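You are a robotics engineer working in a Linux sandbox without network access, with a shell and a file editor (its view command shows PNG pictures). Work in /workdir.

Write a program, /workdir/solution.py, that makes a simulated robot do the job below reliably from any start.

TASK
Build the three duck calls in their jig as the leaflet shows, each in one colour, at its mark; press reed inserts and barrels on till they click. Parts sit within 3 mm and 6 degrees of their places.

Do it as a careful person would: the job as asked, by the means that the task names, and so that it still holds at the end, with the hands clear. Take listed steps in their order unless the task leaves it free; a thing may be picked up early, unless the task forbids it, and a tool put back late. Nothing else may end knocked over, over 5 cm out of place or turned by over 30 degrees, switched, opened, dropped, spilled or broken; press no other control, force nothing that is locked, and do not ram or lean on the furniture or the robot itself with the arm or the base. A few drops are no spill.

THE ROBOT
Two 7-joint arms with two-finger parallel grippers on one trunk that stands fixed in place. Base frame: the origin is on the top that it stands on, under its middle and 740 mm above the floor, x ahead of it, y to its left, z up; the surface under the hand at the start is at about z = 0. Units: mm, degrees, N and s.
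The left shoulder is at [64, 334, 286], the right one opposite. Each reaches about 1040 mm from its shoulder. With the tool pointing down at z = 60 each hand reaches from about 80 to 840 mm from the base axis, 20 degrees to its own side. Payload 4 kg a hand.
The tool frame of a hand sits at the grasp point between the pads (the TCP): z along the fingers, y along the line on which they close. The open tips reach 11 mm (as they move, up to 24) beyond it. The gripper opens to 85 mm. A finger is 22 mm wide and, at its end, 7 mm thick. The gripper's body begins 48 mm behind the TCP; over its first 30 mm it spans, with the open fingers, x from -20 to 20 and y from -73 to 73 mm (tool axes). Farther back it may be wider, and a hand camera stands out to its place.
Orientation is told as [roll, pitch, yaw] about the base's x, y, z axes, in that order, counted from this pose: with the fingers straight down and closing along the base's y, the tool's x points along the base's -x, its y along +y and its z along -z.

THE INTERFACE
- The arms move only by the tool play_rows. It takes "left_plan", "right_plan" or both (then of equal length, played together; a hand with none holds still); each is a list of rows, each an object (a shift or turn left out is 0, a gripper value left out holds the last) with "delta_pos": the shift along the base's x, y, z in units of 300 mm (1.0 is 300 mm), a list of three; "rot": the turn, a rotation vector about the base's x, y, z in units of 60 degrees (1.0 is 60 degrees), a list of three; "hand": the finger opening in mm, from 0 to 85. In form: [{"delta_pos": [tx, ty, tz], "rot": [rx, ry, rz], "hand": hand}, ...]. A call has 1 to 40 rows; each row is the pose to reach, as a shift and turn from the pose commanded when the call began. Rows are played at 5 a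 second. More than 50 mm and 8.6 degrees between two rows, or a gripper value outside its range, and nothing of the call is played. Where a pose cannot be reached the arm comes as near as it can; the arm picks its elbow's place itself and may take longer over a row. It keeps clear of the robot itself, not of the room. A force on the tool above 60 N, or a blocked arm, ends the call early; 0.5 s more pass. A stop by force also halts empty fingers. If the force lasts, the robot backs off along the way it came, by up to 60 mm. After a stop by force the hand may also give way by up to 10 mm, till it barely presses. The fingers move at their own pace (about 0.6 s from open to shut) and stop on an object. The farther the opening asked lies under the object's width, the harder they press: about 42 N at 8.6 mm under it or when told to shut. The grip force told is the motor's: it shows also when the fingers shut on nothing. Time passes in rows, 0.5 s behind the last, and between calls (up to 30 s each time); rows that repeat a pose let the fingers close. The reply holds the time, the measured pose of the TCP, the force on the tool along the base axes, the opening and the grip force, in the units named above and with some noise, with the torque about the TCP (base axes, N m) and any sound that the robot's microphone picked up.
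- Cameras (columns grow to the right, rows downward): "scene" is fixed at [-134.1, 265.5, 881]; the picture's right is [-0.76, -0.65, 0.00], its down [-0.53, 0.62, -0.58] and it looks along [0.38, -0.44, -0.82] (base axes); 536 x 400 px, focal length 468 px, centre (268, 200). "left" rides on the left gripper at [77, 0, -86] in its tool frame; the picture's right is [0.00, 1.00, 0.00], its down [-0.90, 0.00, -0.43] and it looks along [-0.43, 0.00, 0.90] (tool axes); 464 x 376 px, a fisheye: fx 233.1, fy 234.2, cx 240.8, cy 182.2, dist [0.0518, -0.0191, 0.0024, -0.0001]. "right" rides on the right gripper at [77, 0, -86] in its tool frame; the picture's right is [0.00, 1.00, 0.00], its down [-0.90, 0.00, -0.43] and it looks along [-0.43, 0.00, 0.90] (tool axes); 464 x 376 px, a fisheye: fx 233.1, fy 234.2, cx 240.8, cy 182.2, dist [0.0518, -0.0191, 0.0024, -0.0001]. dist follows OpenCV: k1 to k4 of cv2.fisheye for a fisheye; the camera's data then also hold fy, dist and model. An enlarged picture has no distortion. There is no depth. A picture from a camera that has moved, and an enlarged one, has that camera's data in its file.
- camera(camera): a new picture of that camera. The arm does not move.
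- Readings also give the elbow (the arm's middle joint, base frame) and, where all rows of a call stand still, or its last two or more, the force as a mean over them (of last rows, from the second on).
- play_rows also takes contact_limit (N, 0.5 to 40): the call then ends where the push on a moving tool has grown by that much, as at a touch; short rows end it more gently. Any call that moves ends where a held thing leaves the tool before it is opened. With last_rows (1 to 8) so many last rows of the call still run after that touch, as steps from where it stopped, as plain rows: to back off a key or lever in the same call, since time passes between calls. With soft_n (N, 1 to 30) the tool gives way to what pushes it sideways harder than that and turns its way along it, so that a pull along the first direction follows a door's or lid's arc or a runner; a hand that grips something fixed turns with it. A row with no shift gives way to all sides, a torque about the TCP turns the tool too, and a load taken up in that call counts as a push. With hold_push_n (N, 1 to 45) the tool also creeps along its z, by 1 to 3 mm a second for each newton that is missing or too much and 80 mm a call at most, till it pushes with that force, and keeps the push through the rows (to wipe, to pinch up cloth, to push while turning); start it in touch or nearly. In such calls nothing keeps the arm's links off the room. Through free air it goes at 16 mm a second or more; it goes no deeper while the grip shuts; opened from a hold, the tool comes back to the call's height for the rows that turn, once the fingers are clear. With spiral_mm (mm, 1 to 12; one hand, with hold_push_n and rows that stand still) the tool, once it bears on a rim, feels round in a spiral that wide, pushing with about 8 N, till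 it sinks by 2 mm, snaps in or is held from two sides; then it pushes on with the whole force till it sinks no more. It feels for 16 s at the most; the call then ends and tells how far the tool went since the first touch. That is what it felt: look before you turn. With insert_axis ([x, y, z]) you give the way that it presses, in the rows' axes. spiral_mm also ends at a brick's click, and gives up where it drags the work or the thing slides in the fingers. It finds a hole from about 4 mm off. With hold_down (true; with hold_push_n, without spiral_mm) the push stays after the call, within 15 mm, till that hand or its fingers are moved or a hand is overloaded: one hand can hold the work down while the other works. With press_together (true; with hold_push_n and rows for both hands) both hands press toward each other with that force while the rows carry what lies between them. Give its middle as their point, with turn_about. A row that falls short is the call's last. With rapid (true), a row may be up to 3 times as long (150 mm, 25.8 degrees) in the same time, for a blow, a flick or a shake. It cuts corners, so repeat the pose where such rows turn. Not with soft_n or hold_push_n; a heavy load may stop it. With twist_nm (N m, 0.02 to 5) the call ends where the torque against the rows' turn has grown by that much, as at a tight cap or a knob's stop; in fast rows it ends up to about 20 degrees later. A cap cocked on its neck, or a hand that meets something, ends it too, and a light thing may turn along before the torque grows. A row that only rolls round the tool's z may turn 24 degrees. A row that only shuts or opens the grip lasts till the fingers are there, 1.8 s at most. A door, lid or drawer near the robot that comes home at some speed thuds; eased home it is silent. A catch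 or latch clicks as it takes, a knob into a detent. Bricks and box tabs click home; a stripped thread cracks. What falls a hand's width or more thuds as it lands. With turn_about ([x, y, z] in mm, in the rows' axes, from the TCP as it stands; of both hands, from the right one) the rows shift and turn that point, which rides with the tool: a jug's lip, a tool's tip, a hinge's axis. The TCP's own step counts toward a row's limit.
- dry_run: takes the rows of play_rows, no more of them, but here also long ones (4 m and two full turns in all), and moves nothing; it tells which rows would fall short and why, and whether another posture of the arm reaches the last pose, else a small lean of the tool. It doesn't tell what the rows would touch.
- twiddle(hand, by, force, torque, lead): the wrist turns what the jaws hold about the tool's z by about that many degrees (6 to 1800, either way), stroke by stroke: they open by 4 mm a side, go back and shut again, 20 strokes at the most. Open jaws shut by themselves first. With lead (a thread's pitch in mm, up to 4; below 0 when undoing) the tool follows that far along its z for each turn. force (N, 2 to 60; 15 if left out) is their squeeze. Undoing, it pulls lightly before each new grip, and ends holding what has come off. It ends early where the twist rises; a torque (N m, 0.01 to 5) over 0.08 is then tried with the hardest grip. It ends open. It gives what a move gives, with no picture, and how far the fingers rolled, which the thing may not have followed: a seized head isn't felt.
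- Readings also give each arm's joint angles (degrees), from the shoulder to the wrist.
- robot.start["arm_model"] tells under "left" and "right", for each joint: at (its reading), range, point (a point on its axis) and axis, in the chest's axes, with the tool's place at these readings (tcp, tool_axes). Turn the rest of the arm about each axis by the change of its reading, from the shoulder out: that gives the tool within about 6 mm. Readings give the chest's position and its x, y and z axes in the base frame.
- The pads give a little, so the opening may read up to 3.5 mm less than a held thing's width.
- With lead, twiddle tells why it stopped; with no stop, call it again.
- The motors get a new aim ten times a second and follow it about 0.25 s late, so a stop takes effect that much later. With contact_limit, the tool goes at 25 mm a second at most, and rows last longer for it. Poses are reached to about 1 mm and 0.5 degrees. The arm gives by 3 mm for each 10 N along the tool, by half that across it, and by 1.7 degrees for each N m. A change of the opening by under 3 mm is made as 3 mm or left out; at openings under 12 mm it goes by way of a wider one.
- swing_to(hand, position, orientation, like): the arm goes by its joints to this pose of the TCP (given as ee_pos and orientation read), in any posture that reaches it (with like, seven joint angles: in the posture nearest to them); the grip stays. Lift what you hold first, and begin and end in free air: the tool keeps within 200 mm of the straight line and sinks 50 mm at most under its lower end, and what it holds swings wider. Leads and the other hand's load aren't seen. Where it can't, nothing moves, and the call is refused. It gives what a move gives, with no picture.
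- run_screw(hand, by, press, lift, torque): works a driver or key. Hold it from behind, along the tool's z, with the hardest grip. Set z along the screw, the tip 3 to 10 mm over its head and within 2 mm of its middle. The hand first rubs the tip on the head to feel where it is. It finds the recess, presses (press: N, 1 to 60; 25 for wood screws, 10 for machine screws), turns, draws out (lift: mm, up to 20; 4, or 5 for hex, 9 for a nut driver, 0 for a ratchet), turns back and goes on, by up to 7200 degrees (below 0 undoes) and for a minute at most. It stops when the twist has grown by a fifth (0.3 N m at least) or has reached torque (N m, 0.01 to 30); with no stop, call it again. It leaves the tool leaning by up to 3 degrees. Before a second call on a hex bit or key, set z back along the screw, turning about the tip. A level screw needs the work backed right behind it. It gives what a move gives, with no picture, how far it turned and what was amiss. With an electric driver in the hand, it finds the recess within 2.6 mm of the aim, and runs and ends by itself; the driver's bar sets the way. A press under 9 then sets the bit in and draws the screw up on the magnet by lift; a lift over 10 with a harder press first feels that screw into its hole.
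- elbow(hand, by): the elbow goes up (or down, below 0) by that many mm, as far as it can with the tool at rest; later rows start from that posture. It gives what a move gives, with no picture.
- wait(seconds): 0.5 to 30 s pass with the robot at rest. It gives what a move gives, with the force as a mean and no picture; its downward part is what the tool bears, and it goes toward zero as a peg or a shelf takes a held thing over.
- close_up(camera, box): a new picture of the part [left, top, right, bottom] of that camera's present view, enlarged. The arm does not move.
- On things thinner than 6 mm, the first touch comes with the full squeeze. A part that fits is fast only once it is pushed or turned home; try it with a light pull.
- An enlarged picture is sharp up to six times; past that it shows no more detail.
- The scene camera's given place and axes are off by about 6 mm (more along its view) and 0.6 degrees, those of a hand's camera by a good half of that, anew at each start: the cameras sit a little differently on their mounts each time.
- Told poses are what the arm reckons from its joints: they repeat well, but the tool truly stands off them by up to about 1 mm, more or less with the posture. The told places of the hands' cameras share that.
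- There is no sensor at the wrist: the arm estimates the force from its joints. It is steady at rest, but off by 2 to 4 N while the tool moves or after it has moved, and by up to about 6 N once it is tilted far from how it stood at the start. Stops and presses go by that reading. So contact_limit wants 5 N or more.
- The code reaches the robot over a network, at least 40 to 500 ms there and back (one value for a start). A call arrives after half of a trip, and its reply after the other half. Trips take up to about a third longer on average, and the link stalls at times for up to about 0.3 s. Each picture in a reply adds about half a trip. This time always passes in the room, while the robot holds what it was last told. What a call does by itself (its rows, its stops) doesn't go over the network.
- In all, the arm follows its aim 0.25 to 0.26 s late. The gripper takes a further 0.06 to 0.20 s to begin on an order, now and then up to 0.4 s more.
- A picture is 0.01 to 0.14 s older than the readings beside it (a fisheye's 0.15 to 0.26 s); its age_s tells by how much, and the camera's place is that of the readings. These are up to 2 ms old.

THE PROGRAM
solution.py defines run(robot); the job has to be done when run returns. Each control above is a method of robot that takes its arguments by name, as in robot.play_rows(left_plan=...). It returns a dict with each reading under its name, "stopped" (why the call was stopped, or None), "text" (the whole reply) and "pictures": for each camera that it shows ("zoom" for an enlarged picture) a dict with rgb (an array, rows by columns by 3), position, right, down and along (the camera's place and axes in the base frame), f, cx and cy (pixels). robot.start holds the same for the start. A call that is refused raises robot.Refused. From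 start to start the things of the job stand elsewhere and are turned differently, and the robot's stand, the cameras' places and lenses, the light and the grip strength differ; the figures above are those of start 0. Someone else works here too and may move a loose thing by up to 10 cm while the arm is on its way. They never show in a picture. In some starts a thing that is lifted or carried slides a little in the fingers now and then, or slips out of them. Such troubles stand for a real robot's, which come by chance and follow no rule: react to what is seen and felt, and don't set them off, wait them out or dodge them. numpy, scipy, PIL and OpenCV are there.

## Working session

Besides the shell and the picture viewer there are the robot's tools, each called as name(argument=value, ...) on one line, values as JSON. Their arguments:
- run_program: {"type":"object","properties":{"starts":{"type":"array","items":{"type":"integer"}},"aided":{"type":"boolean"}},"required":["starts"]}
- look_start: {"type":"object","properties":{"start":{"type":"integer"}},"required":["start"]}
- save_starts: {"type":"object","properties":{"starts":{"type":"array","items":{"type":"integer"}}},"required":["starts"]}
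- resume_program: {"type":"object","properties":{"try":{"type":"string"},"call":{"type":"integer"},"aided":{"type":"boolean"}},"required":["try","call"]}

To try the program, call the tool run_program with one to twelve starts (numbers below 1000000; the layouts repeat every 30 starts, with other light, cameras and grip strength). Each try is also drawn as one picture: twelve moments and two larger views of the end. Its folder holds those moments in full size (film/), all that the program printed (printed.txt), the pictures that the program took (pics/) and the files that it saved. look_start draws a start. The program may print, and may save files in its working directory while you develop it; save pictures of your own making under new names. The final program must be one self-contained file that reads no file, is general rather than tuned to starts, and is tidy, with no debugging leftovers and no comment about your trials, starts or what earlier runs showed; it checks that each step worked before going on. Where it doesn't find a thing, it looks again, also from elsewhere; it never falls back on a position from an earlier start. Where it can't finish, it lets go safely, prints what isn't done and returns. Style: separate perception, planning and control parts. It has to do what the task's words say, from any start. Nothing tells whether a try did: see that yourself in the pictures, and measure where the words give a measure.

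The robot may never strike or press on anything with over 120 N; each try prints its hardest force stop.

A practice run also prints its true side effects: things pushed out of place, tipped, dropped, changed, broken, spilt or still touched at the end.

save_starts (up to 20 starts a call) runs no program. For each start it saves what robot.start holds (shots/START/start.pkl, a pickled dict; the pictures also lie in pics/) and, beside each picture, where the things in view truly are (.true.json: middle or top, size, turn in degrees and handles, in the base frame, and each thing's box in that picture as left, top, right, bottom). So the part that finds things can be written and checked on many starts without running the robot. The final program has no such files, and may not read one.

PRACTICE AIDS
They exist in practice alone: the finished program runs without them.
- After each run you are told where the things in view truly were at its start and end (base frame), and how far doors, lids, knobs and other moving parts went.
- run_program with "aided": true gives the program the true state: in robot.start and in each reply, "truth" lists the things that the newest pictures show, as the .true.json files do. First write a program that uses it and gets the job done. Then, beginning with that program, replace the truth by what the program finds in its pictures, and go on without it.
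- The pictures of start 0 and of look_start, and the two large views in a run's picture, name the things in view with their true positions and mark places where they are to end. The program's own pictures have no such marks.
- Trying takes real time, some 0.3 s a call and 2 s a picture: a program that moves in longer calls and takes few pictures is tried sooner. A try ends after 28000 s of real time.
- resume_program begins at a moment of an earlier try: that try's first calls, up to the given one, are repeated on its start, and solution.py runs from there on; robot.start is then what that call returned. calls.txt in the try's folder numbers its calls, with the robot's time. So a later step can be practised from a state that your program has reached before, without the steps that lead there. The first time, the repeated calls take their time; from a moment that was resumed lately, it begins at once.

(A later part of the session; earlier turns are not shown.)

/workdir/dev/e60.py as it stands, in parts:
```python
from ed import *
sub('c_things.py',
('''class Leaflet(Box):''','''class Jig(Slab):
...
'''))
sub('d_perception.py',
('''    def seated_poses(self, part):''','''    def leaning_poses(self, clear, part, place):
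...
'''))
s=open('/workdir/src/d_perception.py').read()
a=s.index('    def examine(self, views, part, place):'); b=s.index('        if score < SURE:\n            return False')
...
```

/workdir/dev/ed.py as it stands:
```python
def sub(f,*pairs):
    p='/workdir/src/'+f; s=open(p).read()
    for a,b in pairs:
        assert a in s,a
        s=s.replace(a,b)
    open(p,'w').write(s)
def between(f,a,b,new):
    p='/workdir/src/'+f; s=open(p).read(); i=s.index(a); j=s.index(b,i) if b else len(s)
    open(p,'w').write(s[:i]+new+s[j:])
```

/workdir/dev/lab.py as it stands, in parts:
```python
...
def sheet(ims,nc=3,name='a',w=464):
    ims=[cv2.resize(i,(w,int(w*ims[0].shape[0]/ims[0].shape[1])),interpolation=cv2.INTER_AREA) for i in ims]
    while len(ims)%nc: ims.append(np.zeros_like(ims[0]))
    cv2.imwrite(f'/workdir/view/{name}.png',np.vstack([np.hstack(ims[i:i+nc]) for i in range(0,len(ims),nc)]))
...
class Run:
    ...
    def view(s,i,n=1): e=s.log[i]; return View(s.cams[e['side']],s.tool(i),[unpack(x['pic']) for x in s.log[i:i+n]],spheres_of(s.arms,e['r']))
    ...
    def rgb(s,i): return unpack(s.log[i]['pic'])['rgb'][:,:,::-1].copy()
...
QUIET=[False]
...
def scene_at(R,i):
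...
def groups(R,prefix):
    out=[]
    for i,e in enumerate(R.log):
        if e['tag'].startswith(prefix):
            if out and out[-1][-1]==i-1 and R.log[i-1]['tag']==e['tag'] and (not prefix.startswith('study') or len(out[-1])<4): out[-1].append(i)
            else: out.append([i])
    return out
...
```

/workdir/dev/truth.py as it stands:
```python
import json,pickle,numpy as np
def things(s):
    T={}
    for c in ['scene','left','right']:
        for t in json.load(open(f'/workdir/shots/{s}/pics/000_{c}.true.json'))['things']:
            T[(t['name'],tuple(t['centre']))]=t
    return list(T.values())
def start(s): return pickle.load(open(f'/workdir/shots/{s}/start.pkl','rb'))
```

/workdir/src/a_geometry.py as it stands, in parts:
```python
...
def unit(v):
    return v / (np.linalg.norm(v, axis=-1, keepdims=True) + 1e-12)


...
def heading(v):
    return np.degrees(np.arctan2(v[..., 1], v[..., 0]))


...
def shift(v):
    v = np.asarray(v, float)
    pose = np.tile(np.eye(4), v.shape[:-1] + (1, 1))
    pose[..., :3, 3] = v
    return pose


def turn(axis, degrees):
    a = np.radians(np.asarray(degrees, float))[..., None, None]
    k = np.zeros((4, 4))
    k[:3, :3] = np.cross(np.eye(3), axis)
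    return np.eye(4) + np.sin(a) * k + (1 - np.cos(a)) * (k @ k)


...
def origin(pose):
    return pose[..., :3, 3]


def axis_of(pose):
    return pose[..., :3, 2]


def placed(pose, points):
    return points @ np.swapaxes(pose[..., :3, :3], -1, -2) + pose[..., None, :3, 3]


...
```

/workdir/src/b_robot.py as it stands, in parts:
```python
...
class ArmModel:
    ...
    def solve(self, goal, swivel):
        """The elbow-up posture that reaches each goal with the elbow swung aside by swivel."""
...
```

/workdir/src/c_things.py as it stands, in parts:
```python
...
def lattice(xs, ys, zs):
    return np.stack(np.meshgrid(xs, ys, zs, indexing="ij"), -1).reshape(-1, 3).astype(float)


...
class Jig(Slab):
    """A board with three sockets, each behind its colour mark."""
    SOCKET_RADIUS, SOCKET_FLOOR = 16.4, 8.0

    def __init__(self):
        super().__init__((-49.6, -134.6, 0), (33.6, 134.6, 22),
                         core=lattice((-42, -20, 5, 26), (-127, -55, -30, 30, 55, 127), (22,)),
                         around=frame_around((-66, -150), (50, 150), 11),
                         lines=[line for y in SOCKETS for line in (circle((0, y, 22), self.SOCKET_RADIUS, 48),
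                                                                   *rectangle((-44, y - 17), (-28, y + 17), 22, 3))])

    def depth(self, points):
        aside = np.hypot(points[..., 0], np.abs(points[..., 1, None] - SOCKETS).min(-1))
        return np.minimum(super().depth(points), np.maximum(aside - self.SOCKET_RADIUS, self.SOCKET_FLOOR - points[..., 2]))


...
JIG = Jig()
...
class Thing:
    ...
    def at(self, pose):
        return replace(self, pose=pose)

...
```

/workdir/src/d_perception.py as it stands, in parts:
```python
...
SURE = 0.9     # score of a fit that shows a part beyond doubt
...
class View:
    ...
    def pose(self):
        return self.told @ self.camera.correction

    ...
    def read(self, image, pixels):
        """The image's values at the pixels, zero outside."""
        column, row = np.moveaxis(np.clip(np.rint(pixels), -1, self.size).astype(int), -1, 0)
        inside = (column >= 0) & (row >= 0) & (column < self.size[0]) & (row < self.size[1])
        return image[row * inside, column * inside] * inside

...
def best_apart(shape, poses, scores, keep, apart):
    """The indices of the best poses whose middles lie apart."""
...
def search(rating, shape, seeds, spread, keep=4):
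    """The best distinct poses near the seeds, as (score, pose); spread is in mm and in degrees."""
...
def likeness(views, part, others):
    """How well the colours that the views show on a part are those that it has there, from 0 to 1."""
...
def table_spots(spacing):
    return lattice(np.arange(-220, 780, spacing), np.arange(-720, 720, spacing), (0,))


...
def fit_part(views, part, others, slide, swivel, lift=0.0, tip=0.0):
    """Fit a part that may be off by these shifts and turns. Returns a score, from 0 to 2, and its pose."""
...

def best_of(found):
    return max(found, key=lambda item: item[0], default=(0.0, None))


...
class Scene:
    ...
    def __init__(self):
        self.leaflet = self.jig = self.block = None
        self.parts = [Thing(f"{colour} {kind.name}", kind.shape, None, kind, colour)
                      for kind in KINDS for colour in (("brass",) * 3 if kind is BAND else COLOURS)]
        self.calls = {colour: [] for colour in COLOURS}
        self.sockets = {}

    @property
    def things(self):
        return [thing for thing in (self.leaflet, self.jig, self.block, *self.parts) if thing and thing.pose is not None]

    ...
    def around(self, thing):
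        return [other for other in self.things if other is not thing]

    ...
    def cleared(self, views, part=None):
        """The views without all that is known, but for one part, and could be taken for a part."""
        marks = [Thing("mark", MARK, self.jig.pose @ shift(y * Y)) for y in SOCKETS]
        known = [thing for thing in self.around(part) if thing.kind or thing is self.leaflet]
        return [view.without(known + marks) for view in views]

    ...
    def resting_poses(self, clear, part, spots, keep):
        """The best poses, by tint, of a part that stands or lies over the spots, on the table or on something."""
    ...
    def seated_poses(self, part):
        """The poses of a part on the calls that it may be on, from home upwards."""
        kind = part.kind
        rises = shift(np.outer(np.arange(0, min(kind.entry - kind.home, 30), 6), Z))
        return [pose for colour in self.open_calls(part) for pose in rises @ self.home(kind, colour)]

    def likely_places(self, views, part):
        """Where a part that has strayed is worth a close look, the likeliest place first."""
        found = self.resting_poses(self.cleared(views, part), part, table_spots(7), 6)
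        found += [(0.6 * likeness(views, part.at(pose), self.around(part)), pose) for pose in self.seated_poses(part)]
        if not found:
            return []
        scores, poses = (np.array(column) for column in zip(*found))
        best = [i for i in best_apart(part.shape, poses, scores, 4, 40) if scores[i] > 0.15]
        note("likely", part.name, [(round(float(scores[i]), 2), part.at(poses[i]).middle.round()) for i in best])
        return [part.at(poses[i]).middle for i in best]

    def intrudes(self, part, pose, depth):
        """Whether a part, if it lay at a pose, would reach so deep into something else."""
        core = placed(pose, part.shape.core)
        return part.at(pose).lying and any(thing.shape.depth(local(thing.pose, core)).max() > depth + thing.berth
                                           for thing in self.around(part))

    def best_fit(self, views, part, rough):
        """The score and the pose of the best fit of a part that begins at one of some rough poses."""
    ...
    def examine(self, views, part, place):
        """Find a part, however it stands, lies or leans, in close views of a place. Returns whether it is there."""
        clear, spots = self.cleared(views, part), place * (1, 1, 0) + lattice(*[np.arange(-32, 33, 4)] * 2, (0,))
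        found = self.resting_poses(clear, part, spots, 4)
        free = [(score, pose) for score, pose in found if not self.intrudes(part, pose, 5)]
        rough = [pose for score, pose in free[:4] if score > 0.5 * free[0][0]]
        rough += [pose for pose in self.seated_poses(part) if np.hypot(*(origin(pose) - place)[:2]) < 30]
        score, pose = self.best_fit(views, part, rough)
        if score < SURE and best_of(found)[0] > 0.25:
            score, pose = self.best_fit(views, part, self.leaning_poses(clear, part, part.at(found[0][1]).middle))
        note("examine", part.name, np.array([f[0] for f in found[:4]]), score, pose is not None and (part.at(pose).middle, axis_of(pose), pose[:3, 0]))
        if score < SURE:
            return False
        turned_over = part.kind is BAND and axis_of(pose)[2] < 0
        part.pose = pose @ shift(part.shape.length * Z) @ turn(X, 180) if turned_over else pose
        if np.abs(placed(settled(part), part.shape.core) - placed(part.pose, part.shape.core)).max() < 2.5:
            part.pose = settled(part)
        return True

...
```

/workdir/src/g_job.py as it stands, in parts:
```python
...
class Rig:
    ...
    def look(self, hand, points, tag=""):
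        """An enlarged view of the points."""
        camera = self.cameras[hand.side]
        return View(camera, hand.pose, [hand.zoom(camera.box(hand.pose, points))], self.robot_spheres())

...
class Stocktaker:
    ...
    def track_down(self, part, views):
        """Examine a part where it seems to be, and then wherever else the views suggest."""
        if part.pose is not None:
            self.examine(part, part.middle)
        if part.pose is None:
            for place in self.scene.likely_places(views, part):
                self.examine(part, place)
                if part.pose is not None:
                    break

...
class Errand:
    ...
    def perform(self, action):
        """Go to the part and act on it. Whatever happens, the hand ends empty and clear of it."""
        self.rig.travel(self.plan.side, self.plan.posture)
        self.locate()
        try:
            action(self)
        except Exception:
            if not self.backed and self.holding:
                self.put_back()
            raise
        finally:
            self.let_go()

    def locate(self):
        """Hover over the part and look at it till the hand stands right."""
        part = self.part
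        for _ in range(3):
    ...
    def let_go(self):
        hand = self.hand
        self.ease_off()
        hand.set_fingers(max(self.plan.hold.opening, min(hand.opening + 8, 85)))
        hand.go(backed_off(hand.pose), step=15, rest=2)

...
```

```bash
cd /workdir; grep -nE "^(==|TROUBLE|examine|DROP|grip|near|roll)" runs/045_start129/notes.txt | sed -e 's/array//g' -e 's/  */ /g' | cut -c1-175 | sed -n 14,150p
```

```text
114:near white bell 1.17 [-0.65 -0.77 0. ] [0. 0. 0.]
115:grip 19.6 [ 0.17 -0.83 -0.06] [0.3 1.1 0.2]
116:DROP near [ 351.51 -117.98 71.9 ]
117:TROUBLE 672.0 dropped on purpose
140:examine white bell [0.72 0.66 0.47 0.42] 1.1 (([ 351.74, -117.18, 59.37]), ([ 0., -0., 1.]), ([ 0.98, -0.22, -0. ]))
141:== white bell right 0.1 put_on [ -0.01 0.02 -97.4 ] [ 0. 0. -84.61]
143:near white bell 1.29 [-0.53 0.48 0. ] [0. 0. 0.]
144:grip 19.6 [-0.12 0.32 -0.08] [-0.1 0.4 0.7]
161:== brass band right 2.43 put_on [ 0. 0. -120.] [ 0. 0. -120.04]
163:near brass band 1.32 [-0.14 0.43 0. ] [0. 0. 0.]
164:grip 32.4 [ 0.46 -0.15 0.16] [ 0.5 -1.8 -0.3]
175:== brass band left 4.56 put_on [ 0. -30. -120.] [ 0. -30. -120.04]
177:near brass band 1.35 [ 1. -0.23 0. ] [0. 0. 0.]
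178:grip 32.0 [-0.45 0.67 0.01] [-0.5 0.3 0.5]
179:DROP near [356.11 -27.59 108.1 ]
180:TROUBLE 1076.9 dropped on purpose
200:examine brass band [0.72 0.55 0.2 0.2 ] 1.24 (([ 162.75, -359.2 , 7.04]), ([ 0.01, -0.01, 1. ]), ([ 0.98, -0.19, -0.01]))
204:examine brass band [0.34 0.31 0.26 0.22] 0.72 (([ 786.39, -650.55, 26.3 ]), ([-0. , -0.97, 0.22]), ([ 0. , -0.22, -0.97]))
206:examine brass band [0.2] 0.4 (([-51.18, 49.71, 14.89]), ([ 1. , -0.03, 0.03]), ([ 0.03, -0. , -1. ]))
208:examine brass band [0.38 0.29] 0.98 (([ 395.8 , -639.22, 20.44]), ([0. , 1. , 0.02]), ([-0. , 0.02, -1. ]))
209:== brass band left 6.1 put_on [ 0. -30. -129.17] [ 0. -30. -118.36]
211:near brass band 1.33 [ 0.25 -0.01 0. ] [0. 0. 0.]
212:grip 32.4 [ 0.25 0.1 -0.49] [ 1.7 -0.3 0.8]
223:== brass band right 2.23 put_on [-0. 24.09 89.92] [ -0. -65. 119.95]
225:near brass band 0.66 [-16.2 -0.29 0. ] [-0. -0. -0.01]
227:near brass band 0.48 [12.18 0.13 0. ] [-0. -0. -0.03]
228:TROUBLE 1435.8 the brass band isn't where it was
249:examine brass band [0.4 0.29 0.2 ] 1.0 (([ 382.82, -639.06, 20. ]), ([0. , 1. , 0.01]), ([-0. , 0.01, -1. ]))
250:== brass band right 3.09 put_on [ 0. 24.16 89.96] [ 0. -65. 119.95]
252:near brass band 0.81 [-0.09 -0.1 0. ] [-0. -0. -0.1]
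253:grip 0.0 [0.33 0.19 0.52] [ 0.6 1.1 -0.2]
254:TROUBLE 1651.0 the brass band isn't between the fingers
275:examine brass band [0.13] 0.16 (([ 811.28, -479.89, 13.81]), ([0.5 , 0.86, 0.01]), ([ 0. , 0.01, -1. ]))
277:examine brass band [0.37 0.19] 1.01 (([ 403.23, -641.95, 18.58]), ([0., 1., 0.]), ([-0., 0., -1.]))
278:== brass band right 5.65 lay_down [ 0. 24.74 89.91] [ 0. 25. 89.91]
280:near brass band 0.96 [-1.78 2.6 0. ] [ 0. 0. -0.02]
281:grip 0.0 [ 0.03 -0.07 -0.4 ] [ 0.5 -1. 0. ]
282:TROUBLE 1909.4 the brass band isn't between the fingers
303:examine brass band [0.37 0.24] 0.92 (([ 395.88, -639.32, 23.81]), ([0. , 1. , 0.01]), ([-0. , 0.01, -1. ]))
309:TROUBLE check []
330:examine brass band [0.36 0.27] 1.03 (([ 382.79, -639.12, 21.56]), ([0. , 1. , 0.01]), ([ 0. , 0.01, -1. ]))
331:== brass band right 4.01 put_on [ 0. 24.16 89.93] [ 0. -65. 119.96]
333:near brass band 0.63 [-7.89 -0.15 0. ] [-0. 0. -0.08]
334:TROUBLE 2345.1 the brass band isn't where it was
355:examine brass band [0.12] 0.18 (([ 811.09, -479.84, 15.58]), ([ 0.3 , 0.95, -0.02]), ([-0.01, -0.02, -1. ]))
358:examine brass band [0.26 0.26 0.22 0.18] 0.59 (([-49.36, 47.77, 30.64]), ([ 0.03, -1. , 0.04]), ([ 0. , -0.04, -1. ]))
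361:examine brass band [0.35 0.32 0.31 0.21] 0.69 (([ 790.72, -653.26, 7.09]), ([-0.13, -0.99, 0.09]), ([-0.02, -0.09, -1. ]))
363:examine brass band [0.42 0.3 0.26] 1.03 (([ 390.76, -639.27, 18.16]), ([-0. , 1. , 0.01]), ([ 0. , 0.01, -1. ]))
364:== brass band right 5.05 put_on [-0. 25. 90.09] [ 0. -65. 119.96]
366:near brass band 0.74 [-16.28 0.41 0. ] [ 0. -0. -0.2]
368:near brass band 0.71 [0.85 0.07 0. ] [ 0. -0. 0.03]
369:grip 0.0 [ 0.32 0.21 -0.66] [-0.2 0.8 0.8]
370:TROUBLE 2675.6 the brass band isn't between the fingers
391:examine brass band [] 0.0 False
393:examine brass band [0.39 0.19] 0.9 (([ 380.48, -641.97, 17.97]), ([-0., 1., 0.]), ([-0., 0., -1.]))
394:== brass band right 5.6 lay_down [ 0. 25. 90.04] [-0. 25. 60.04]
396:near brass band 0.95 [-0.51 2.6 0. ] [-0. -0. -0.12]
397:grip 0.0 [ 0.29 0.49 -0.06] [-1.3 0.9 0.2]
398:TROUBLE 2934.4 the brass band isn't between the fingers
419:examine brass band [0.12] 0.16 (([ 809.22, -479.62, 15.66]), ([0.46, 0.89, 0.01]), ([ 0. , 0.01, -1. ]))
421:examine brass band [0.38 0.25] 1.11 (([ 403.05, -639.11, 22.31]), ([-0. , 1. , 0.01]), ([ 0. , 0.01, -1. ]))
427:TROUBLE check []
448:examine brass band [0.42 0.24 0.21] 1.03 (([ 377.93, -641.89, 18.02]), ([0. , 1. , 0.01]), ([ 0. , 0.01, -1. ]))
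449:== brass band right 4.19 put_on [ 0. 25. 89.93] [ 0. -65. 119.96]
451:near brass band 0.85 [-2.07 2.8 0. ] [0. 0. 0.02]
452:grip 0.0 [-0.17 -0.3 0.14] [0.2 0.3 0.7]
453:TROUBLE 3423.3 the brass band isn't between the fingers
474:examine brass band [0.37 0.29 0.27] 1.17 (([ 376.84, -639.12, 19.14]), ([0. , 1. , 0.02]), ([-0. , 0.02, -1. ]))
475:== brass band right 6.34 put_on [-0. 34.09 89.9 ] [ 0. -55. 119.93]
477:near brass band 0.27 [-7.98 -0.13 0. ] [-0. -0. -6.44]
478:TROUBLE 3625.3 the brass band isn't where it was
500:examine brass band [0.3 0.29 0.27 0.23] 0.58 (([314.15, 103.91, 18.34]), ([-0.13, 0.13, -0.98]), ([ 0.69, -0.7 , -0.19]))
502:examine brass band [0.21 0.2 ] 0.53 (([-49.75, 43.87, 15.44]), ([ 0.99, -0.08, 0.08]), ([ 0.08, -0.01, -1. ]))
505:examine brass band [0.37 0.34 0.32 0.28] 0.57 (([ 811.51, -644.64, 17.19]), ([ 1. , -0.01, -0.03]), ([-0.03, 0. , -1. ]))
508:examine brass band [0.39 0.24 0.18] 0.85 (([ 395.36, -637.67, 11.68]), ([-0. , -1. , 0.02]), ([-0. , -0.02, -1. ]))
529:examine brass band [0.19 0.18 0.1 ] 0.27 (([ 48.02, -27.05, 17.86]), ([ 0.92, -0.36, -0.18]), ([-0.17, 0.07, -0.98]))
532:examine brass band [0.26 0.24 0.19] 0.41 (([-42.96, 56.83, 14.56]), ([ 0.95, 0.18, -0.26]), ([-0.25, -0.05, -0.97]))
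535:examine brass band [0.3 0.29 0.28 0.24] 0.0 False
538:examine brass band [0.35 0.33 0.33 0.28] 0.67 (([ 784.2 , -655.06, 14.26]), ([ 0.28, 0.91, -0.29]), ([-0.1 , -0.27, -0.96]))
539:TROUBLE no way band white 0
545:TROUBLE check []
566:examine brass band [0.11] 0.17 (([ 811.12, -480.14, 16.08]), ([0.45, 0.89, 0.04]), ([ 0.02, 0.03, -1. ]))
569:examine brass band [0.33 0.31 0.31 0.28] 0.73 (([ 787.94, -650.95, 24.59]), ([ 0. , -0.98, 0.21]), ([ 0. , -0.21, -0.98]))
571:examine brass band [0.4 0.24 0.18] 1.06 (([ 397.44, -642.06, 16.03]), ([0. , 1. , 0.01]), ([-0. , 0.01, -1. ]))
572:== brass band right 3.26 put_on [ 0. 25. 89.88] [ 0. -65. 119.96]
574:near brass band 0.91 [7.07 2.71 0. ] [-0. -0. 0.15]
576:near brass band 0.78 [0.18 0.19 0. ] [-0. -0. -0.01]
577:grip 0.0 [-0.17 0.28 0.44] [0.2 0.9 0.3]
578:TROUBLE 4535.6 the brass band isn't between the fingers
600:examine brass band [0.37 0.23] 0.72 (([ 373.93, -641.73, 13.71]), ([-0., 1., 0.]), ([ 0., 0., -1.]))
603:examine brass band [0.31 0.28 0.27 0.26] 1.35 (([347.97, -71.56, 28.54]), ([0.02, 0.04, 1. ]), ([ 0.97, 0.25, -0.03]))
604:== brass band right 4.3 put_on [ -2.12 -1.22 -52.52] [ 0. 0. -67.39]
606:near brass band 1.06 [-0.67 0.13 0. ] [ 0. 0. -0.]
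607:grip 32.4 [-0.2 0.21 0.44] [-0.1 0.8 -0.6]
608:DROP near [371.29 -57.95 107.22]
609:TROUBLE 4814.0 dropped on purpose
630:examine brass band [0.38 0.29 0.29 0.28] 1.33 (([355.49, -56.86, 28.93]), ([0. , 0.02, 1. ]), ([ 0.99, 0.14, -0.01]))
631:== brass band right 6.52 lay_down [ 0. 0.93 73.26] [-0. -0. 73.26]
633:near brass band 1.19 [-0.85 -0.28 0. ] [ 0. -0. -0.]
634:grip 32.4 [ 0.08 0.07 -0.27] [-1.1 0. 0.8]
640:examine brass band [0.72 0.46] 1.34 (([ 449.97, -269.58, 6.17]), ([ 0.01, -0.01, 1. ]), ([ 1. , -0.06, -0.01]))
641:== brass band right 1.8 put_on [ 0. -0. -42.26] [ 0. 0. -38.58]
643:near brass band 1.37 [0.1 0.26 0. ] [ 0. 0. -0.]
644:grip 32.4 [0.23 0.11 0.06] [0.2 0. 0.4]
662:== orange insert right 4.12 put_on [ 0. 0. -171.11] [ 0. 0. 179.96]
664:near orange insert 1.1 [-0.17 -0.16 0. ] [0. 0. 0.04]
665:grip 16.1 [ 0.45 -0.3 0.57] [-0.2 -0.3 0.8]
667:DROP near [339.4 36.13 129.3 ]
668:TROUBLE 5233.3 dropped on purpose
685:examine orange insert [0.78 0.64 0.58 0.41] 1.15 (([448.44, 32.35, 7.1 ]), ([-0.99, 0.15, -0.03]), ([ 0.14, 0.86, -0.49]))
686:== orange insert left 4.35 lay_down [ 0. 18. 171.5] [ -0. 18. 171.5]
688:near orange insert 1.12 [0.38 0.16 0. ] [ 0.24 -0.04 0.08]
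689:grip 16.1 [0.01 0.19 0.21] [-0.2 0.1 0. ]
694:examine orange insert [0.78 0.68 0.58 0.41] 1.29 (([ 449.56, -270.94, 7.49]), ([-0.99, 0.14, -0.03]), ([ 0.14, 0.86, -0.5 ]))
695:== orange insert left 1.44 stand_on [ 0. 48. 171.86] [ 0. -45. -119.75]
697:near orange insert 1.21 [ 0.7 0.28 -0.06] [-2.46 0.46 -0.17]
698:grip 16.1 [-0.51 -0.14 0.01] [ 0.9 -2.3 -1. ]
708:examine orange insert [0.16 0.14 0.13] 1.23 (([357.65, 69.46, 95.36]), ([ 0.01, -0. , 1. ]), ([-0.97, -0.23, 0.01]))
709:== orange insert left 0.69 press_home [ 0.36 0.45 13.34] [ 0. 0. 179.96]
711:near orange insert 0.93 [0.9 0.42 0. ] [-0. 0. -0.17]
712:grip 16.1 [ 0.64 -0.32 0.11] [0.9 0. 0.4]
718:== green insert right 4.85 put_on [ 0. 0. -171.06] [ 0. 0. 179.96]
720:near green insert 1.13 [-0.35 -0.46 0. ] [0. 0. 0.39]
721:grip 16.1 [-0.23 0.18 -0.33] [1.3 1.4 0.5]
722:DROP near [368.91 -21.95 107.6 ]
723:TROUBLE 5740.8 dropped on purpose
739:examine green insert [0.6 0.58 0.55 0.48] 1.12 (([364.31, -71.83, 29.47]), ([ 0.66, -0.75, -0.02]), ([-0.01, 0.02, -1. ]))
740:== green insert left -4.25 stroke [ 20. 0. 131.67] [ 20. 0. 131.67]
742:near green insert 1.14 [0.48 0.29 0.05] [ 1.81 -1.92 -0.25]
744:roll [ 0.45 -0.18 -0.56] [-0.4 1.5 4.4]
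745:rolled [ 43.55 -48.78 -1.96] [-0.8 0.1 0.9]
748:examine green insert [0.58 0.38 0.14 0.13] 1.26 (([376.06, -88.27, 29.57]), ([ 0.66, -0.75, -0.02]), ([-0.13, -0.08, -0.99]))
749:== green insert left 0.81 stroke [ 20. -0. 131.35] [ 20. -0. 131.35]
751:near green insert 1.13 [0.7 0.48 0.18] [ 7.91 -8.58 -0.43]
753:roll [-0.06 0.07 -1.69] [-0.7 0.3 3.1]
754:rolled [27.34 24.47 -2.99] [-1. -1.1 -1.3]
757:examine green insert [0.7 0.56 0.48 0.4 ] 1.14 (([383.34, -82.93, 30.17]), ([ 0.66, -0.75, -0.03]), ([-0.66, -0.56, -0.51]))
```

```bash
cd /workdir; grep -nE "^(==|TROUBLE|examine|DROP|roll)" runs/045_start129/notes.txt | sed -e 's/array//g' -e 's/  */ /g' -e 's/\[0\.[0-9. ]*\] \([01]\)/\1/' | cut -c1-135 | awk -F: '$1>757' | head -48; grep -n "likely" runs/045_start129/notes.txt | sed -e 's/array//g' -e 's/  */ /g' | sed -n '3,5p;14,18p' | cut -c1-220; cat > dev/t53.py <<'E'
from lab import *
R=Run('045_start129')
G=groups(R,'study'); 
L=open('/workdir/runs/045_start129/notes.txt').read().split('\n')
def pic_before(n): return next(int(l.split()[1]) for l in L[n-1::-1] if l.startswith('pic'))
ims=[]
for n in (208,603,739,757):
    i=pic_before(n); print(i); ims+=[R.rgb(i+1),R.rgb(i+3)]
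sheet(ims,4,w=380)
E
cd dev; python3 t53.py
```

```text
758:== green insert left 1.02 stroke [ 20. 0. 131.34] [ 20. 0. 131.34]
762:roll [ 0.6 -0.26 -2.19] [-0.7 1.9 3.7]
763:rolled [12.8 10.74 -3.79] [-0.1 0. -0.6]
766:examine green insert 1.12 (([377.87, -88.54, 29.81]), ([ 0.7 , -0.72, -0.02]), ([-0.04, -0. , -1. ]))
767:== green insert left 4.57 stroke [ 20. 0. 134.1] [ 20. 0. 134.1]
771:roll [ 0.46 0.22 -2.05] [ 1.5 -1.3 3.3]
772:rolled [11.96 11.52 -3.65] [ 1.4 -2.4 0.9]
775:examine green insert 1.16 (([380.88, -86.29, 29.53]), ([ 0.69, -0.72, -0.04]), ([-0.38, -0.31, -0.87]))
776:== green insert left 2.72 stroke [ 20. 0. 133.99] [ 20. 0. 133.99]
780:roll [ 0.91 0.01 -1.52] [ 1. -0.5 2.9]
781:rolled [12.61 11.41 -3.52] [ 0.6 -1.4 -0.2]
784:examine green insert 1.11 (([384.18, -83.31, 30. ]), ([ 0.69, -0.72, -0.03]), ([-0.63, -0.58, -0.52]))
785:== green insert left 0.57 stroke [ 20. 0. 133.86] [ 20. 0. 133.86]
789:roll [ 0.6 -0.18 -2.1 ] [ 0.6 -0.1 4.4]
790:rolled [12.9 11.92 -4. ] [-1.9 -0.9 -0.8]
793:examine green insert 1.09 (([379.1 , -89.17, 29.84]), ([ 0.73, -0.69, -0.02]), ([-0.04, -0.01, -1. ]))
794:== green insert left 4.23 stroke [ 20. 0. 136.57] [ 20. 0. 136.57]
798:roll [-0.06 0.27 -2.08] [1.8 1.4 3.3]
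799:rolled [11.04 12.27 -4.08] [ 0.7 1.2 -0.3]
802:examine green insert 1.13 (([382.24, -86.97, 29.85]), ([ 0.73, -0.68, -0.05]), ([-0.39, -0.36, -0.85]))
803:== green insert left 2.32 stroke [ 20. 0. 137.04] [ 20. 0. 137.04]
807:roll [ 0.25 -0.37 -2.08] [-1.6 1.5 3.7]
808:rolled [11.75 12.03 -3.68] [-2.3 -0.7 1. ]
811:examine green insert 1.17 (([385.27, -84.37, 29.68]), ([ 0.72, -0.69, -0.04]), ([-0.61, -0.61, -0.51]))
812:== green insert left 0.35 stroke [ 20. 0. 136.34] [ 20. 0. 136.34]
816:roll [ 0.74 0.28 -1.43] [-0.7 1.5 2.4]
817:rolled [11.44 12.18 -2.83] [0.5 1.4 0.4]
820:examine green insert 1.12 (([380.52, -90.48, 30.05]), ([ 0.76, -0.65, -0.02]), ([-0.06, -0.04, -1. ]))
821:== white insert right 5.14 put_on [ -0. -15. 8.94] [ 0. -15. -0.04]
826:DROP near [ 384.57 -141.85 133.31]
827:TROUBLE 6601.8 dropped on purpose
843:examine green insert 1.09 (([380.53, -90.37, 30.12]), ([ 0.76, -0.65, -0.03]), ([-0.08, -0.05, -1. ]))
847:examine white insert 1.32 (([ 317.73, -143.35, 28.76]), ([-0.98, -0.03, -0.2 ]), ([-0.2 , 0.08, 0.98]))
848:== white insert left 4.93 stand_on [ 0. 56.25 -178.48] [ 0. -45. -125.19]
861:examine white insert 1.06 (([ 358.18, -100.96, 95.56]), ([ 0., -0., 1.]), ([0.66, 0.75, 0. ]))
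862:== white insert left 0.2 press_home [ -0.21 0.06 -131.34] [ 0. 0. 179.96]
876:TROUBLE check []
891:examine green insert 1.09 (([380.21, -90.53, 29.62]), ([ 0.76, -0.65, -0.03]), ([-0.02, 0.02, -1. ]))
892:== green insert left 5.2 stroke [ 35. 0. 139.08] [ 35. 0. 139.08]
896:roll [ 1.15 0.31 -2.88] [-0.4 -1.1 2.1]
897:rolled [11.55 13.01 -4.68] [-0.3 0.5 -0.9]
900:examine green insert 1.18 (([380.21, -90.66, 29.76]), ([ 0.75, -0.66, -0.03]), ([-0.04, -0. , -1. ]))
901:== green insert left 5.29 stroke [ 35. 0. 138.34] [ 35. 0. 138.34]
904:TROUBLE 7324.5 the green insert isn't under the fingertips
919:examine green insert 1.05 (([380.08, -91.19, 29.51]), ([ 0.74, -0.67, -0.03]), ([ 0.01, 0.05, -1. ]))
920:== green insert left 5.55 stroke [ 35. 0. 137.87] [ 35. 0. 137.87]
924:roll [ 0.78 0.8 -3.37] [ 0.3 -0.3 2.3]
925:rolled [11.78 13.5 -3.87] [-0.3 -1.2 0. ]
246:likely brass band [(0.34, ([ 398., -636., 16.])), (0.32, ([ 759., -635., 16.])), (0.32, ([-14., 58., 16.])), (0.31, ([307., 93., 16.]))]
272:likely brass band [(0.39, ([ 779., -499., 16.])), (0.35, ([ 430., -636., 16.])), (0.33, ([-16., 59., 16.])), (0.31, ([ 759., -636., 16.]))]
300:likely brass band [(0.33, ([ 393., -637., 16.])), (0.33, ([ 306., -105., 16.])), (0.32, ([-18., 60., 16.])), (0.32, ([307., 94., 16.]))]
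563:likely brass band [(0.35, ([ 777., -502., 16.])), (0.32, ([ 758., -636., 16.])), (0.32, ([ 421., -637., 16.])), (0.32, ([-15., 59., 16.]))]
596:likely brass band [(0.35, ([ 397., -635., 16.])), (0.32, ([307., -97., 16.])), (0.32, ([-17., 60., 16.])), (0.31, ([ 760., -637., 16.]))]
627:likely brass band [(0.38, ([353., -56., 28.])), (0.37, ([ 777., -496., 16.])), (0.36, ([ 423., -637., 16.])), (0.32, ([ 759., -635., 16.]))]
682:likely orange insert [(0.76, ([452., 35., 8.])), (0.39, ([358., 69., 107.])), (0.23, ([ -33., -302., 35.]))]
736:likely green insert [(0.71, ([349., -54., 35.])), (0.52, ([375., -71., 8.])), (0.39, ([ 714., -633., 8.])), (0.32, ([358., -16., 113.]))]
253
1078
1286
1296
```

View /workdir/view/a.png

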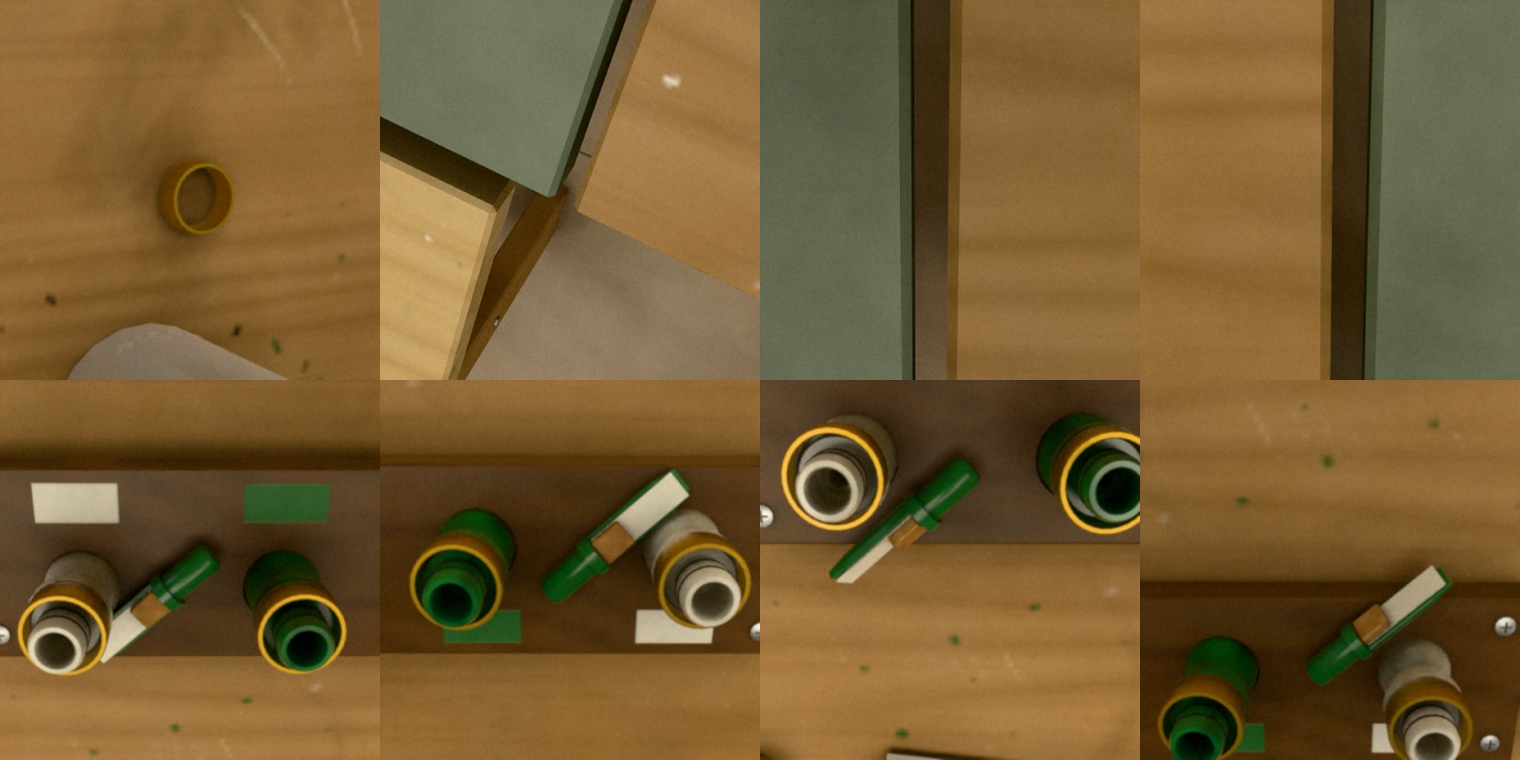

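```bash
cd /workdir; cat > dev/t54.py <<'E'
import glob,re,sys
for f in sorted(glob.glob(f'/workdir/runs/{sys.argv[1]}*/notes.txt')):
    L=open(f).read().split('\n'); cur=None; print(f.split('/')[3])
    for i,l in enumerate(L):
        if l.startswith('=='): cur=' '.join(l.split()[1:3])
        if l.startswith('TROUBLE') and ('left the tool' in l or 'on purpose' in l):
            out=[]; 
            for m in L[i+1:]:
                if m.startswith('done') or m.startswith('DROP') or 'left the tool' in m and m.startswith('TROUBLE'): break
                if m.startswith('=='): out.append(m.split()[5][:3])
                if m.startswith('TROUBLE'): out.append('T')
                if m.startswith('examine '+cur):
                    s=re.search(r'\] ([\d.]+) \(array\((\[.*?\])\), array\((\[.*?\])\)',m)
                    if s and float(s[1])>.9 and not any(o[0]=='[' for o in out): out.append(str([round(v) for v in eval(s[2])]).replace(' ','')+f'{eval(s[3])[2]:.1f}/{s[1]}')
                    elif not s or float(s[1])<=.9: out.append('x')
            print('  ',cur,' '.join(out[:14]))
E
python3 dev/t54.py 045
```

```text
045_start126
   orange bell [283,153,59]1.0/1.12 put
   white bell [437,6,16]0.0/1.09 put
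   white bell [295,-202,15]0.0/1.21 lay put
   brass band [268,-232,6]1.0/1.44 put
   brass band x x [280,-13,37]0.0/1.14 lay put
   orange insert [352,302,8]-0.0/1.4 lay sta pre
   green insert [220,93,8]-0.0/1.12 sta pre
   white insert x x x x [338,11,56]1.0/1.08 put
045_start127
   orange bell [337,234,59]1.0/1.12 put
   green bell [370,76,15]0.0/1.14 str lay put
   white bell [282,78,59]1.0/1.13 put
   brass band [136,140,6]1.0/1.13 x x x x put
   brass band [136,140,6]1.0/1.05 x x lay put
   brass band [480,-391,7]1.0/1.3 put T lay put
   green insert [295,116,56]1.0/1.14 put
   white insert [480,119,6]-0.2/1.17 str str str str str sta pre
045_start128
   orange bell [391,7,60]1.0/1.2 put
   green bell [383,-56,59]1.0/1.34 put
   white bell [462,-193,17]0.0/1.23 lay put
   white bell [416,-433,17]-0.0/1.13 put
   brass band [270,-142,6]1.0/1.23 put
   brass band [155,-173,7]1.0/1.24 put
   brass band [155,-173,7]1.0/1.23 lay put
   brass band [402,-269,7]1.0/1.15 put
   orange insert [329,36,58]1.0/1.17 put
   green insert [429,-45,7]-0.0/1.2 sta pre
   green barrel [577,164,14]-0.0/0.98 lay
   green barrel [482,167,15]-0.0/1.12 lay
   green barrel [659,412,15]-0.0/1.41 put
   white barrel [502,-310,17]-0.0/1.43 put
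045_start129
   orange bell [383,54,59]1.0/1.32 put
   white bell [352,-117,59]1.0/1.1 put
   brass band [163,-359,7]1.0/1.24 x x put
   brass band [355,-57,29]1.0/1.33 lay put
   orange insert [448,32,7]-0.0/1.15 lay sta pre
   green insert [364,-72,29]-0.0/1.12 str str str str str str str str str put
   white insert [318,-143,29]-0.2/1.32 sta pre
   white barrel [316,-117,64]1.0/1.32 put
045_start130
   orange bell [237,157,26]-0.5/1.15 lay put
   green bell [290,135,36]0.4/1.24 put
   brass band [303,-165,7]1.0/1.18 put
   brass band [303,-165,7]1.0/1.31 lay put
   brass band [153,112,7]1.0/1.37 put
   white insert x x x x [329,83,56]1.0/1.15 put
   orange barrel [409,173,16]-0.0/1.34 put
045_start131
   green bell [344,-28,59]1.0/1.16 put
   white bell [316,169,15]0.0/1.02 lay
   white bell [333,115,15]-0.0/1.0 lay put
   brass band [450,-207,6]1.0/1.39 put
   green insert x x x x x x x [349,-87,57]1.0/1.25 put
   white insert [424,-85,8]-0.0/1.28 sta pre
   green barrel [475,64,16]-0.0/0.96 lay put
   green barrel [540,373,17]-0.0/1.24 lay put
   white barrel [179,163,16]-0.0/1.37 put
```

```bash
cd /workdir; cat > dev/e61.py <<'E'
from ed import *
s=open('/workdir/src/d_perception.py').read()
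a=s.index('    def likely_places(self, views, part):'); b=s.index('    def intrudes(self')
s=s[:a]+'''    def likely_places(self, views, part):
        """Where a part that has strayed is worth a close look, the likeliest place first.

        The wide views show little on the jig, so it is always worth a look. Each look in vain counts against a place.
        """
        found = self.resting_poses(self.cleared(views, part), part, table_spots(7), 8)
        found += [(0.6 * likeness(views, part.at(pose), self.around(part)), pose) for pose in self.seated_poses(part)]
        hints = [(score, part.at(pose).middle) for score, pose in found]
        hints += [(0.3, place) for place in placed(self.jig.pose, JIG.QUARTERS)]
        hints += [(0.5, self.leads[part.name] * (1, 1, 0) + 30 * Z)] if part.name in self.leads else []
        scores, places = (np.array(column) for column in zip(*hints))
        for name, place in self.misses:
            scores = scores * np.where((name == part.name) & (np.linalg.norm(places - place, axis=1) < 40), 0.7, 1)
        best = best_apart(part.shape, shift(places), scores, 4, 35)
        note("likely", part.name, [(round(float(scores[i]), 2), places[i].round()) for i in best])
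        return places[best]

'''+s[b:]
open('/workdir/src/d_perception.py','w').write(s)
sub('d_perception.py',
('''        self.sockets = {}

''','''        self.sockets = {}
        self.leads = {}   # for a part's name, the place where it was last known to be
        self.misses = []  # the names of parts, and places where they were looked for in vain

'''),
('np.arange(-32, 33, 4)','np.arange(-40, 41, 4)'),
('''        if score < SURE:
            return False
''','''        if score < SURE or not stands_out(views, part.at(pose), self.around(part)):
            self.misses.append((part.name, place))
            return False
'''),
('''def best_of(found):''','''def stands_out(views, part, others):
    """Whether a part fits its place better than those beside it, as it wouldn't along a mere straight edge."""
    steps = turn(Z, heading(axis_of(part.pose)) + np.arange(0, 360, 90.0))[:, :3, 0] * max(part.shape.length / 3, 16)
    here, *beside = (fit_part(views, part.at(shift(step) @ part.pose), others, 1, 2, 1)[0] for step in (0 * Z, *steps))
    note("  stands", here, np.array(beside))
    return max(beside) < 0.8 * here


def best_of(found):'''))
sub('c_things.py',('''    SOCKET_RADIUS, SOCKET_FLOOR = 16.4, 8.0
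''','''    SOCKET_RADIUS, SOCKET_FLOOR = 16.4, 8.0
    QUARTERS = lattice((-8,), (-110, -38, 38, 110), (35,))
'''))
sub('g_job.py',
('''                if part.pose is not None:
                    break
''','''                if part.pose is not None:
                    self.scene.leads[part.name] = part.middle
                    break
'''),
('''            raise
        finally:
            self.let_go()
''','''            raise
        finally:
            if self.held is not None:
                self.scene.leads[self.part.name] = self.part.at(self.pose).middle
            self.let_go()
'''))
E
cd dev; python3 e61.py; cat > t55.py <<'E'
"""t55.py RUN..: re-run examine on logged studies; prints old vs new score, and the stand-out ratio"""
from lab import *
import re
QUIET[0]=True
def centre(views):
    A=np.zeros((3,3)); b=np.zeros(3)
    for v in views:
        d=unit(v.pose[:3,:3]@np.r_[(np.array(v.size)/2-v.centre)/v.focal,1]); P=np.eye(3)-np.outer(d,d); A+=P; b+=P@origin(v.pose)
    return np.linalg.solve(A,b)
OUT=[]
def note(*a): OUT.append(a)
for d in sys.argv[1:]:
    R=Run(d); L=[l for l in open(glob.glob(f'/workdir/runs/{d}*')[0]+'/notes.txt').read().split('\n') if l.startswith(('pic','examine'))]
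    for k,l in enumerate(L):
        if not(l.startswith('pic') and 'study' in l): continue
        i=int(l.split()[1]); ex=[]
        for m in L[k+1:]:
            if m.startswith('pic'): break
            ex.append(m)
        idx=[j for j in range(i,min(i+4*len(ex),len(R.log))) if R.log[j]['tag']==R.log[i]['tag']]
        if len(idx)!=4*len(ex): continue
        for n,m in enumerate(ex):
            g=idx[4*n:4*n+4]; S=scene_at(R,g[0]); name=R.log[i]['tag'][6:]; views=[R.view(j) for j in g]; place=centre(views)
            P=[p for p in S.loose if p.name==name]; part=min(P,key=lambda p: 60 if p.pose is None else np.linalg.norm(p.middle-place)); part.pose=None
            s=re.search(r'\] ([\d.]+) \(array\((\[.*?\])\)',m); old=(float(s[1]),np.array(eval(s[2]))) if s else (0,place)
            OUT.clear(); ok=S.examine(views,part,place); e=[o for o in OUT if o[0]=='examine'][0]; st=[o for o in OUT if 'stands' in o[0]]
            flag='' if ok==(old[0]>.9) and (not ok or np.linalg.norm(part.middle-old[1])<4) else 'DIFF'
            print(d,g[0],name,f'old {old[0]:.2f} new {e[3]:.2f}',ok,f'ratio {st[0][2].max()/st[0][1]:.2f}' if st else '',old[1].round(),(e[4][0].round(),round(e[4][1][2],1)) if e[4] else '',flag,flush=True)
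E
export OMP_NUM_THREADS=1 OPENBLAS_NUM_THREADS=1
(python3 t55.py 045_start126 045_start127 045_start128 042_start102 042_start105 > /tmp/a.txt 2>&1 &) ; timeout 570 python3 t55.py 045_start130 045_start131 043_start119 042_start110 > /tmp/b.txt 2>&1; wc -l /tmp/a.txt /tmp/b.txt; grep -h DIFF /tmp/a.txt /tmp/b.txt; tail -3 /tmp/b.txt
```

```text
  5 /tmp/a.txt
  5 /tmp/b.txt
 10 total
    OUT.clear(); ok=S.examine(views,part,place); e=[o for o in OUT if o[0]=='examine'][0]; st=[o for o in OUT if 'stands' in o[0]]
                                                   ~~~~~~~~~~~~~~~~~~~~~~~~~~~~~~~~~~~^^^
IndexError: list index out of range
```

```bash
cd /workdir/dev; sed -i 's/^def note(\*a): OUT.append(a)/import lab; lab.note=lambda *a: OUT.append(a)/' t55.py
export OMP_NUM_THREADS=1 OPENBLAS_NUM_THREADS=1
(python3 t55.py 045_start126 045_start127 045_start128 042_start102 042_start105 > /tmp/a.txt 2>&1 &) ; timeout 570 python3 t55.py 045_start130 045_start131 043_start119 042_start110 > /tmp/b.txt 2>&1; wc -l /tmp/a.txt /tmp/b.txt; grep -h DIFF /tmp/a.txt /tmp/b.txt; tail -3 /tmp/b.txt
```

```text
   52 /tmp/a.txt
   61 /tmp/b.txt
  113 total
045_start127 401 brass band old 1.32 new 0.00 False  [276. 196.  28.]  DIFF
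042_start110 377 green insert old 1.26 new 1.26 True ratio 0.34 [ 307. -115.   95.] (array([ 307., -115.,   95.]), np.float64(1.0)) 
042_start110 398 orange barrel old 1.49 new 1.48 True ratio 0.30 [390. 301.  16.] (array([390., 301.,  16.]), np.float64(-0.0)) 
042_start110 406 green barrel old 1.33 new 1.33 True ratio 0.35 [423. 300.  15.] (array([423., 300.,  15.]), np.float64(-0.0)) 
```

```bash
cd /workdir; pgrep -af t55; wc -l /tmp/a.txt /tmp/b.txt; grep -h DIFF /tmp/a.txt /tmp/b.txt; cat /tmp/a.txt /tmp/b.txt | grep ratio | sed 's/.*ratio \([0-9.]*\).*/\1/' | sort -n | tail -12 | tr '\n' ' '; grep -n "leads\|misses\|stands_out\|QUARTERS" src/*.py | cut -c1-150
```

```text
  100 /tmp/a.txt
   61 /tmp/b.txt
  161 total
045_start127 401 brass band old 1.32 new 0.00 False  [276. 196.  28.]  DIFF
045_start127 760 white insert old 1.14 new 1.13 False ratio 0.82 [476. 120.   8.] (array([476., 120.,   7.]), np.float64(-0.0)) DIFF
0.51 0.51 0.51 0.53 0.53 0.56 0.57 0.57 0.58 0.61 0.68 0.82 src/c_things.py:163:    QUARTERS = lattice((-8,), (-110, -38, 38, 110), (35,))
src/d_perception.py:452:def stands_out(views, part, others):
src/d_perception.py:479:        self.leads = {}   # for a part's name, the place where it was last known to be
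src/d_perception.py:480:        self.misses = []  # the names of parts, and places where they were looked for in vain
src/d_perception.py:650:        hints += [(0.3, place) for place in placed(self.jig.pose, JIG.QUARTERS)]
src/d_perception.py:651:        hints += [(0.5, self.leads[part.name] * (1, 1, 0) + 30 * Z)] if part.name in self.leads else []
src/d_perception.py:653:        for name, place in self.misses:
src/d_perception.py:686:        if score < SURE or not stands_out(views, part.at(pose), self.around(part)):
src/d_perception.py:687:            self.misses.append((part.name, place))
src/g_job.py:138:                    self.scene.leads[part.name] = part.middle
src/g_job.py:231:                self.scene.leads[self.part.name] = self.part.at(self.pose).middle
```

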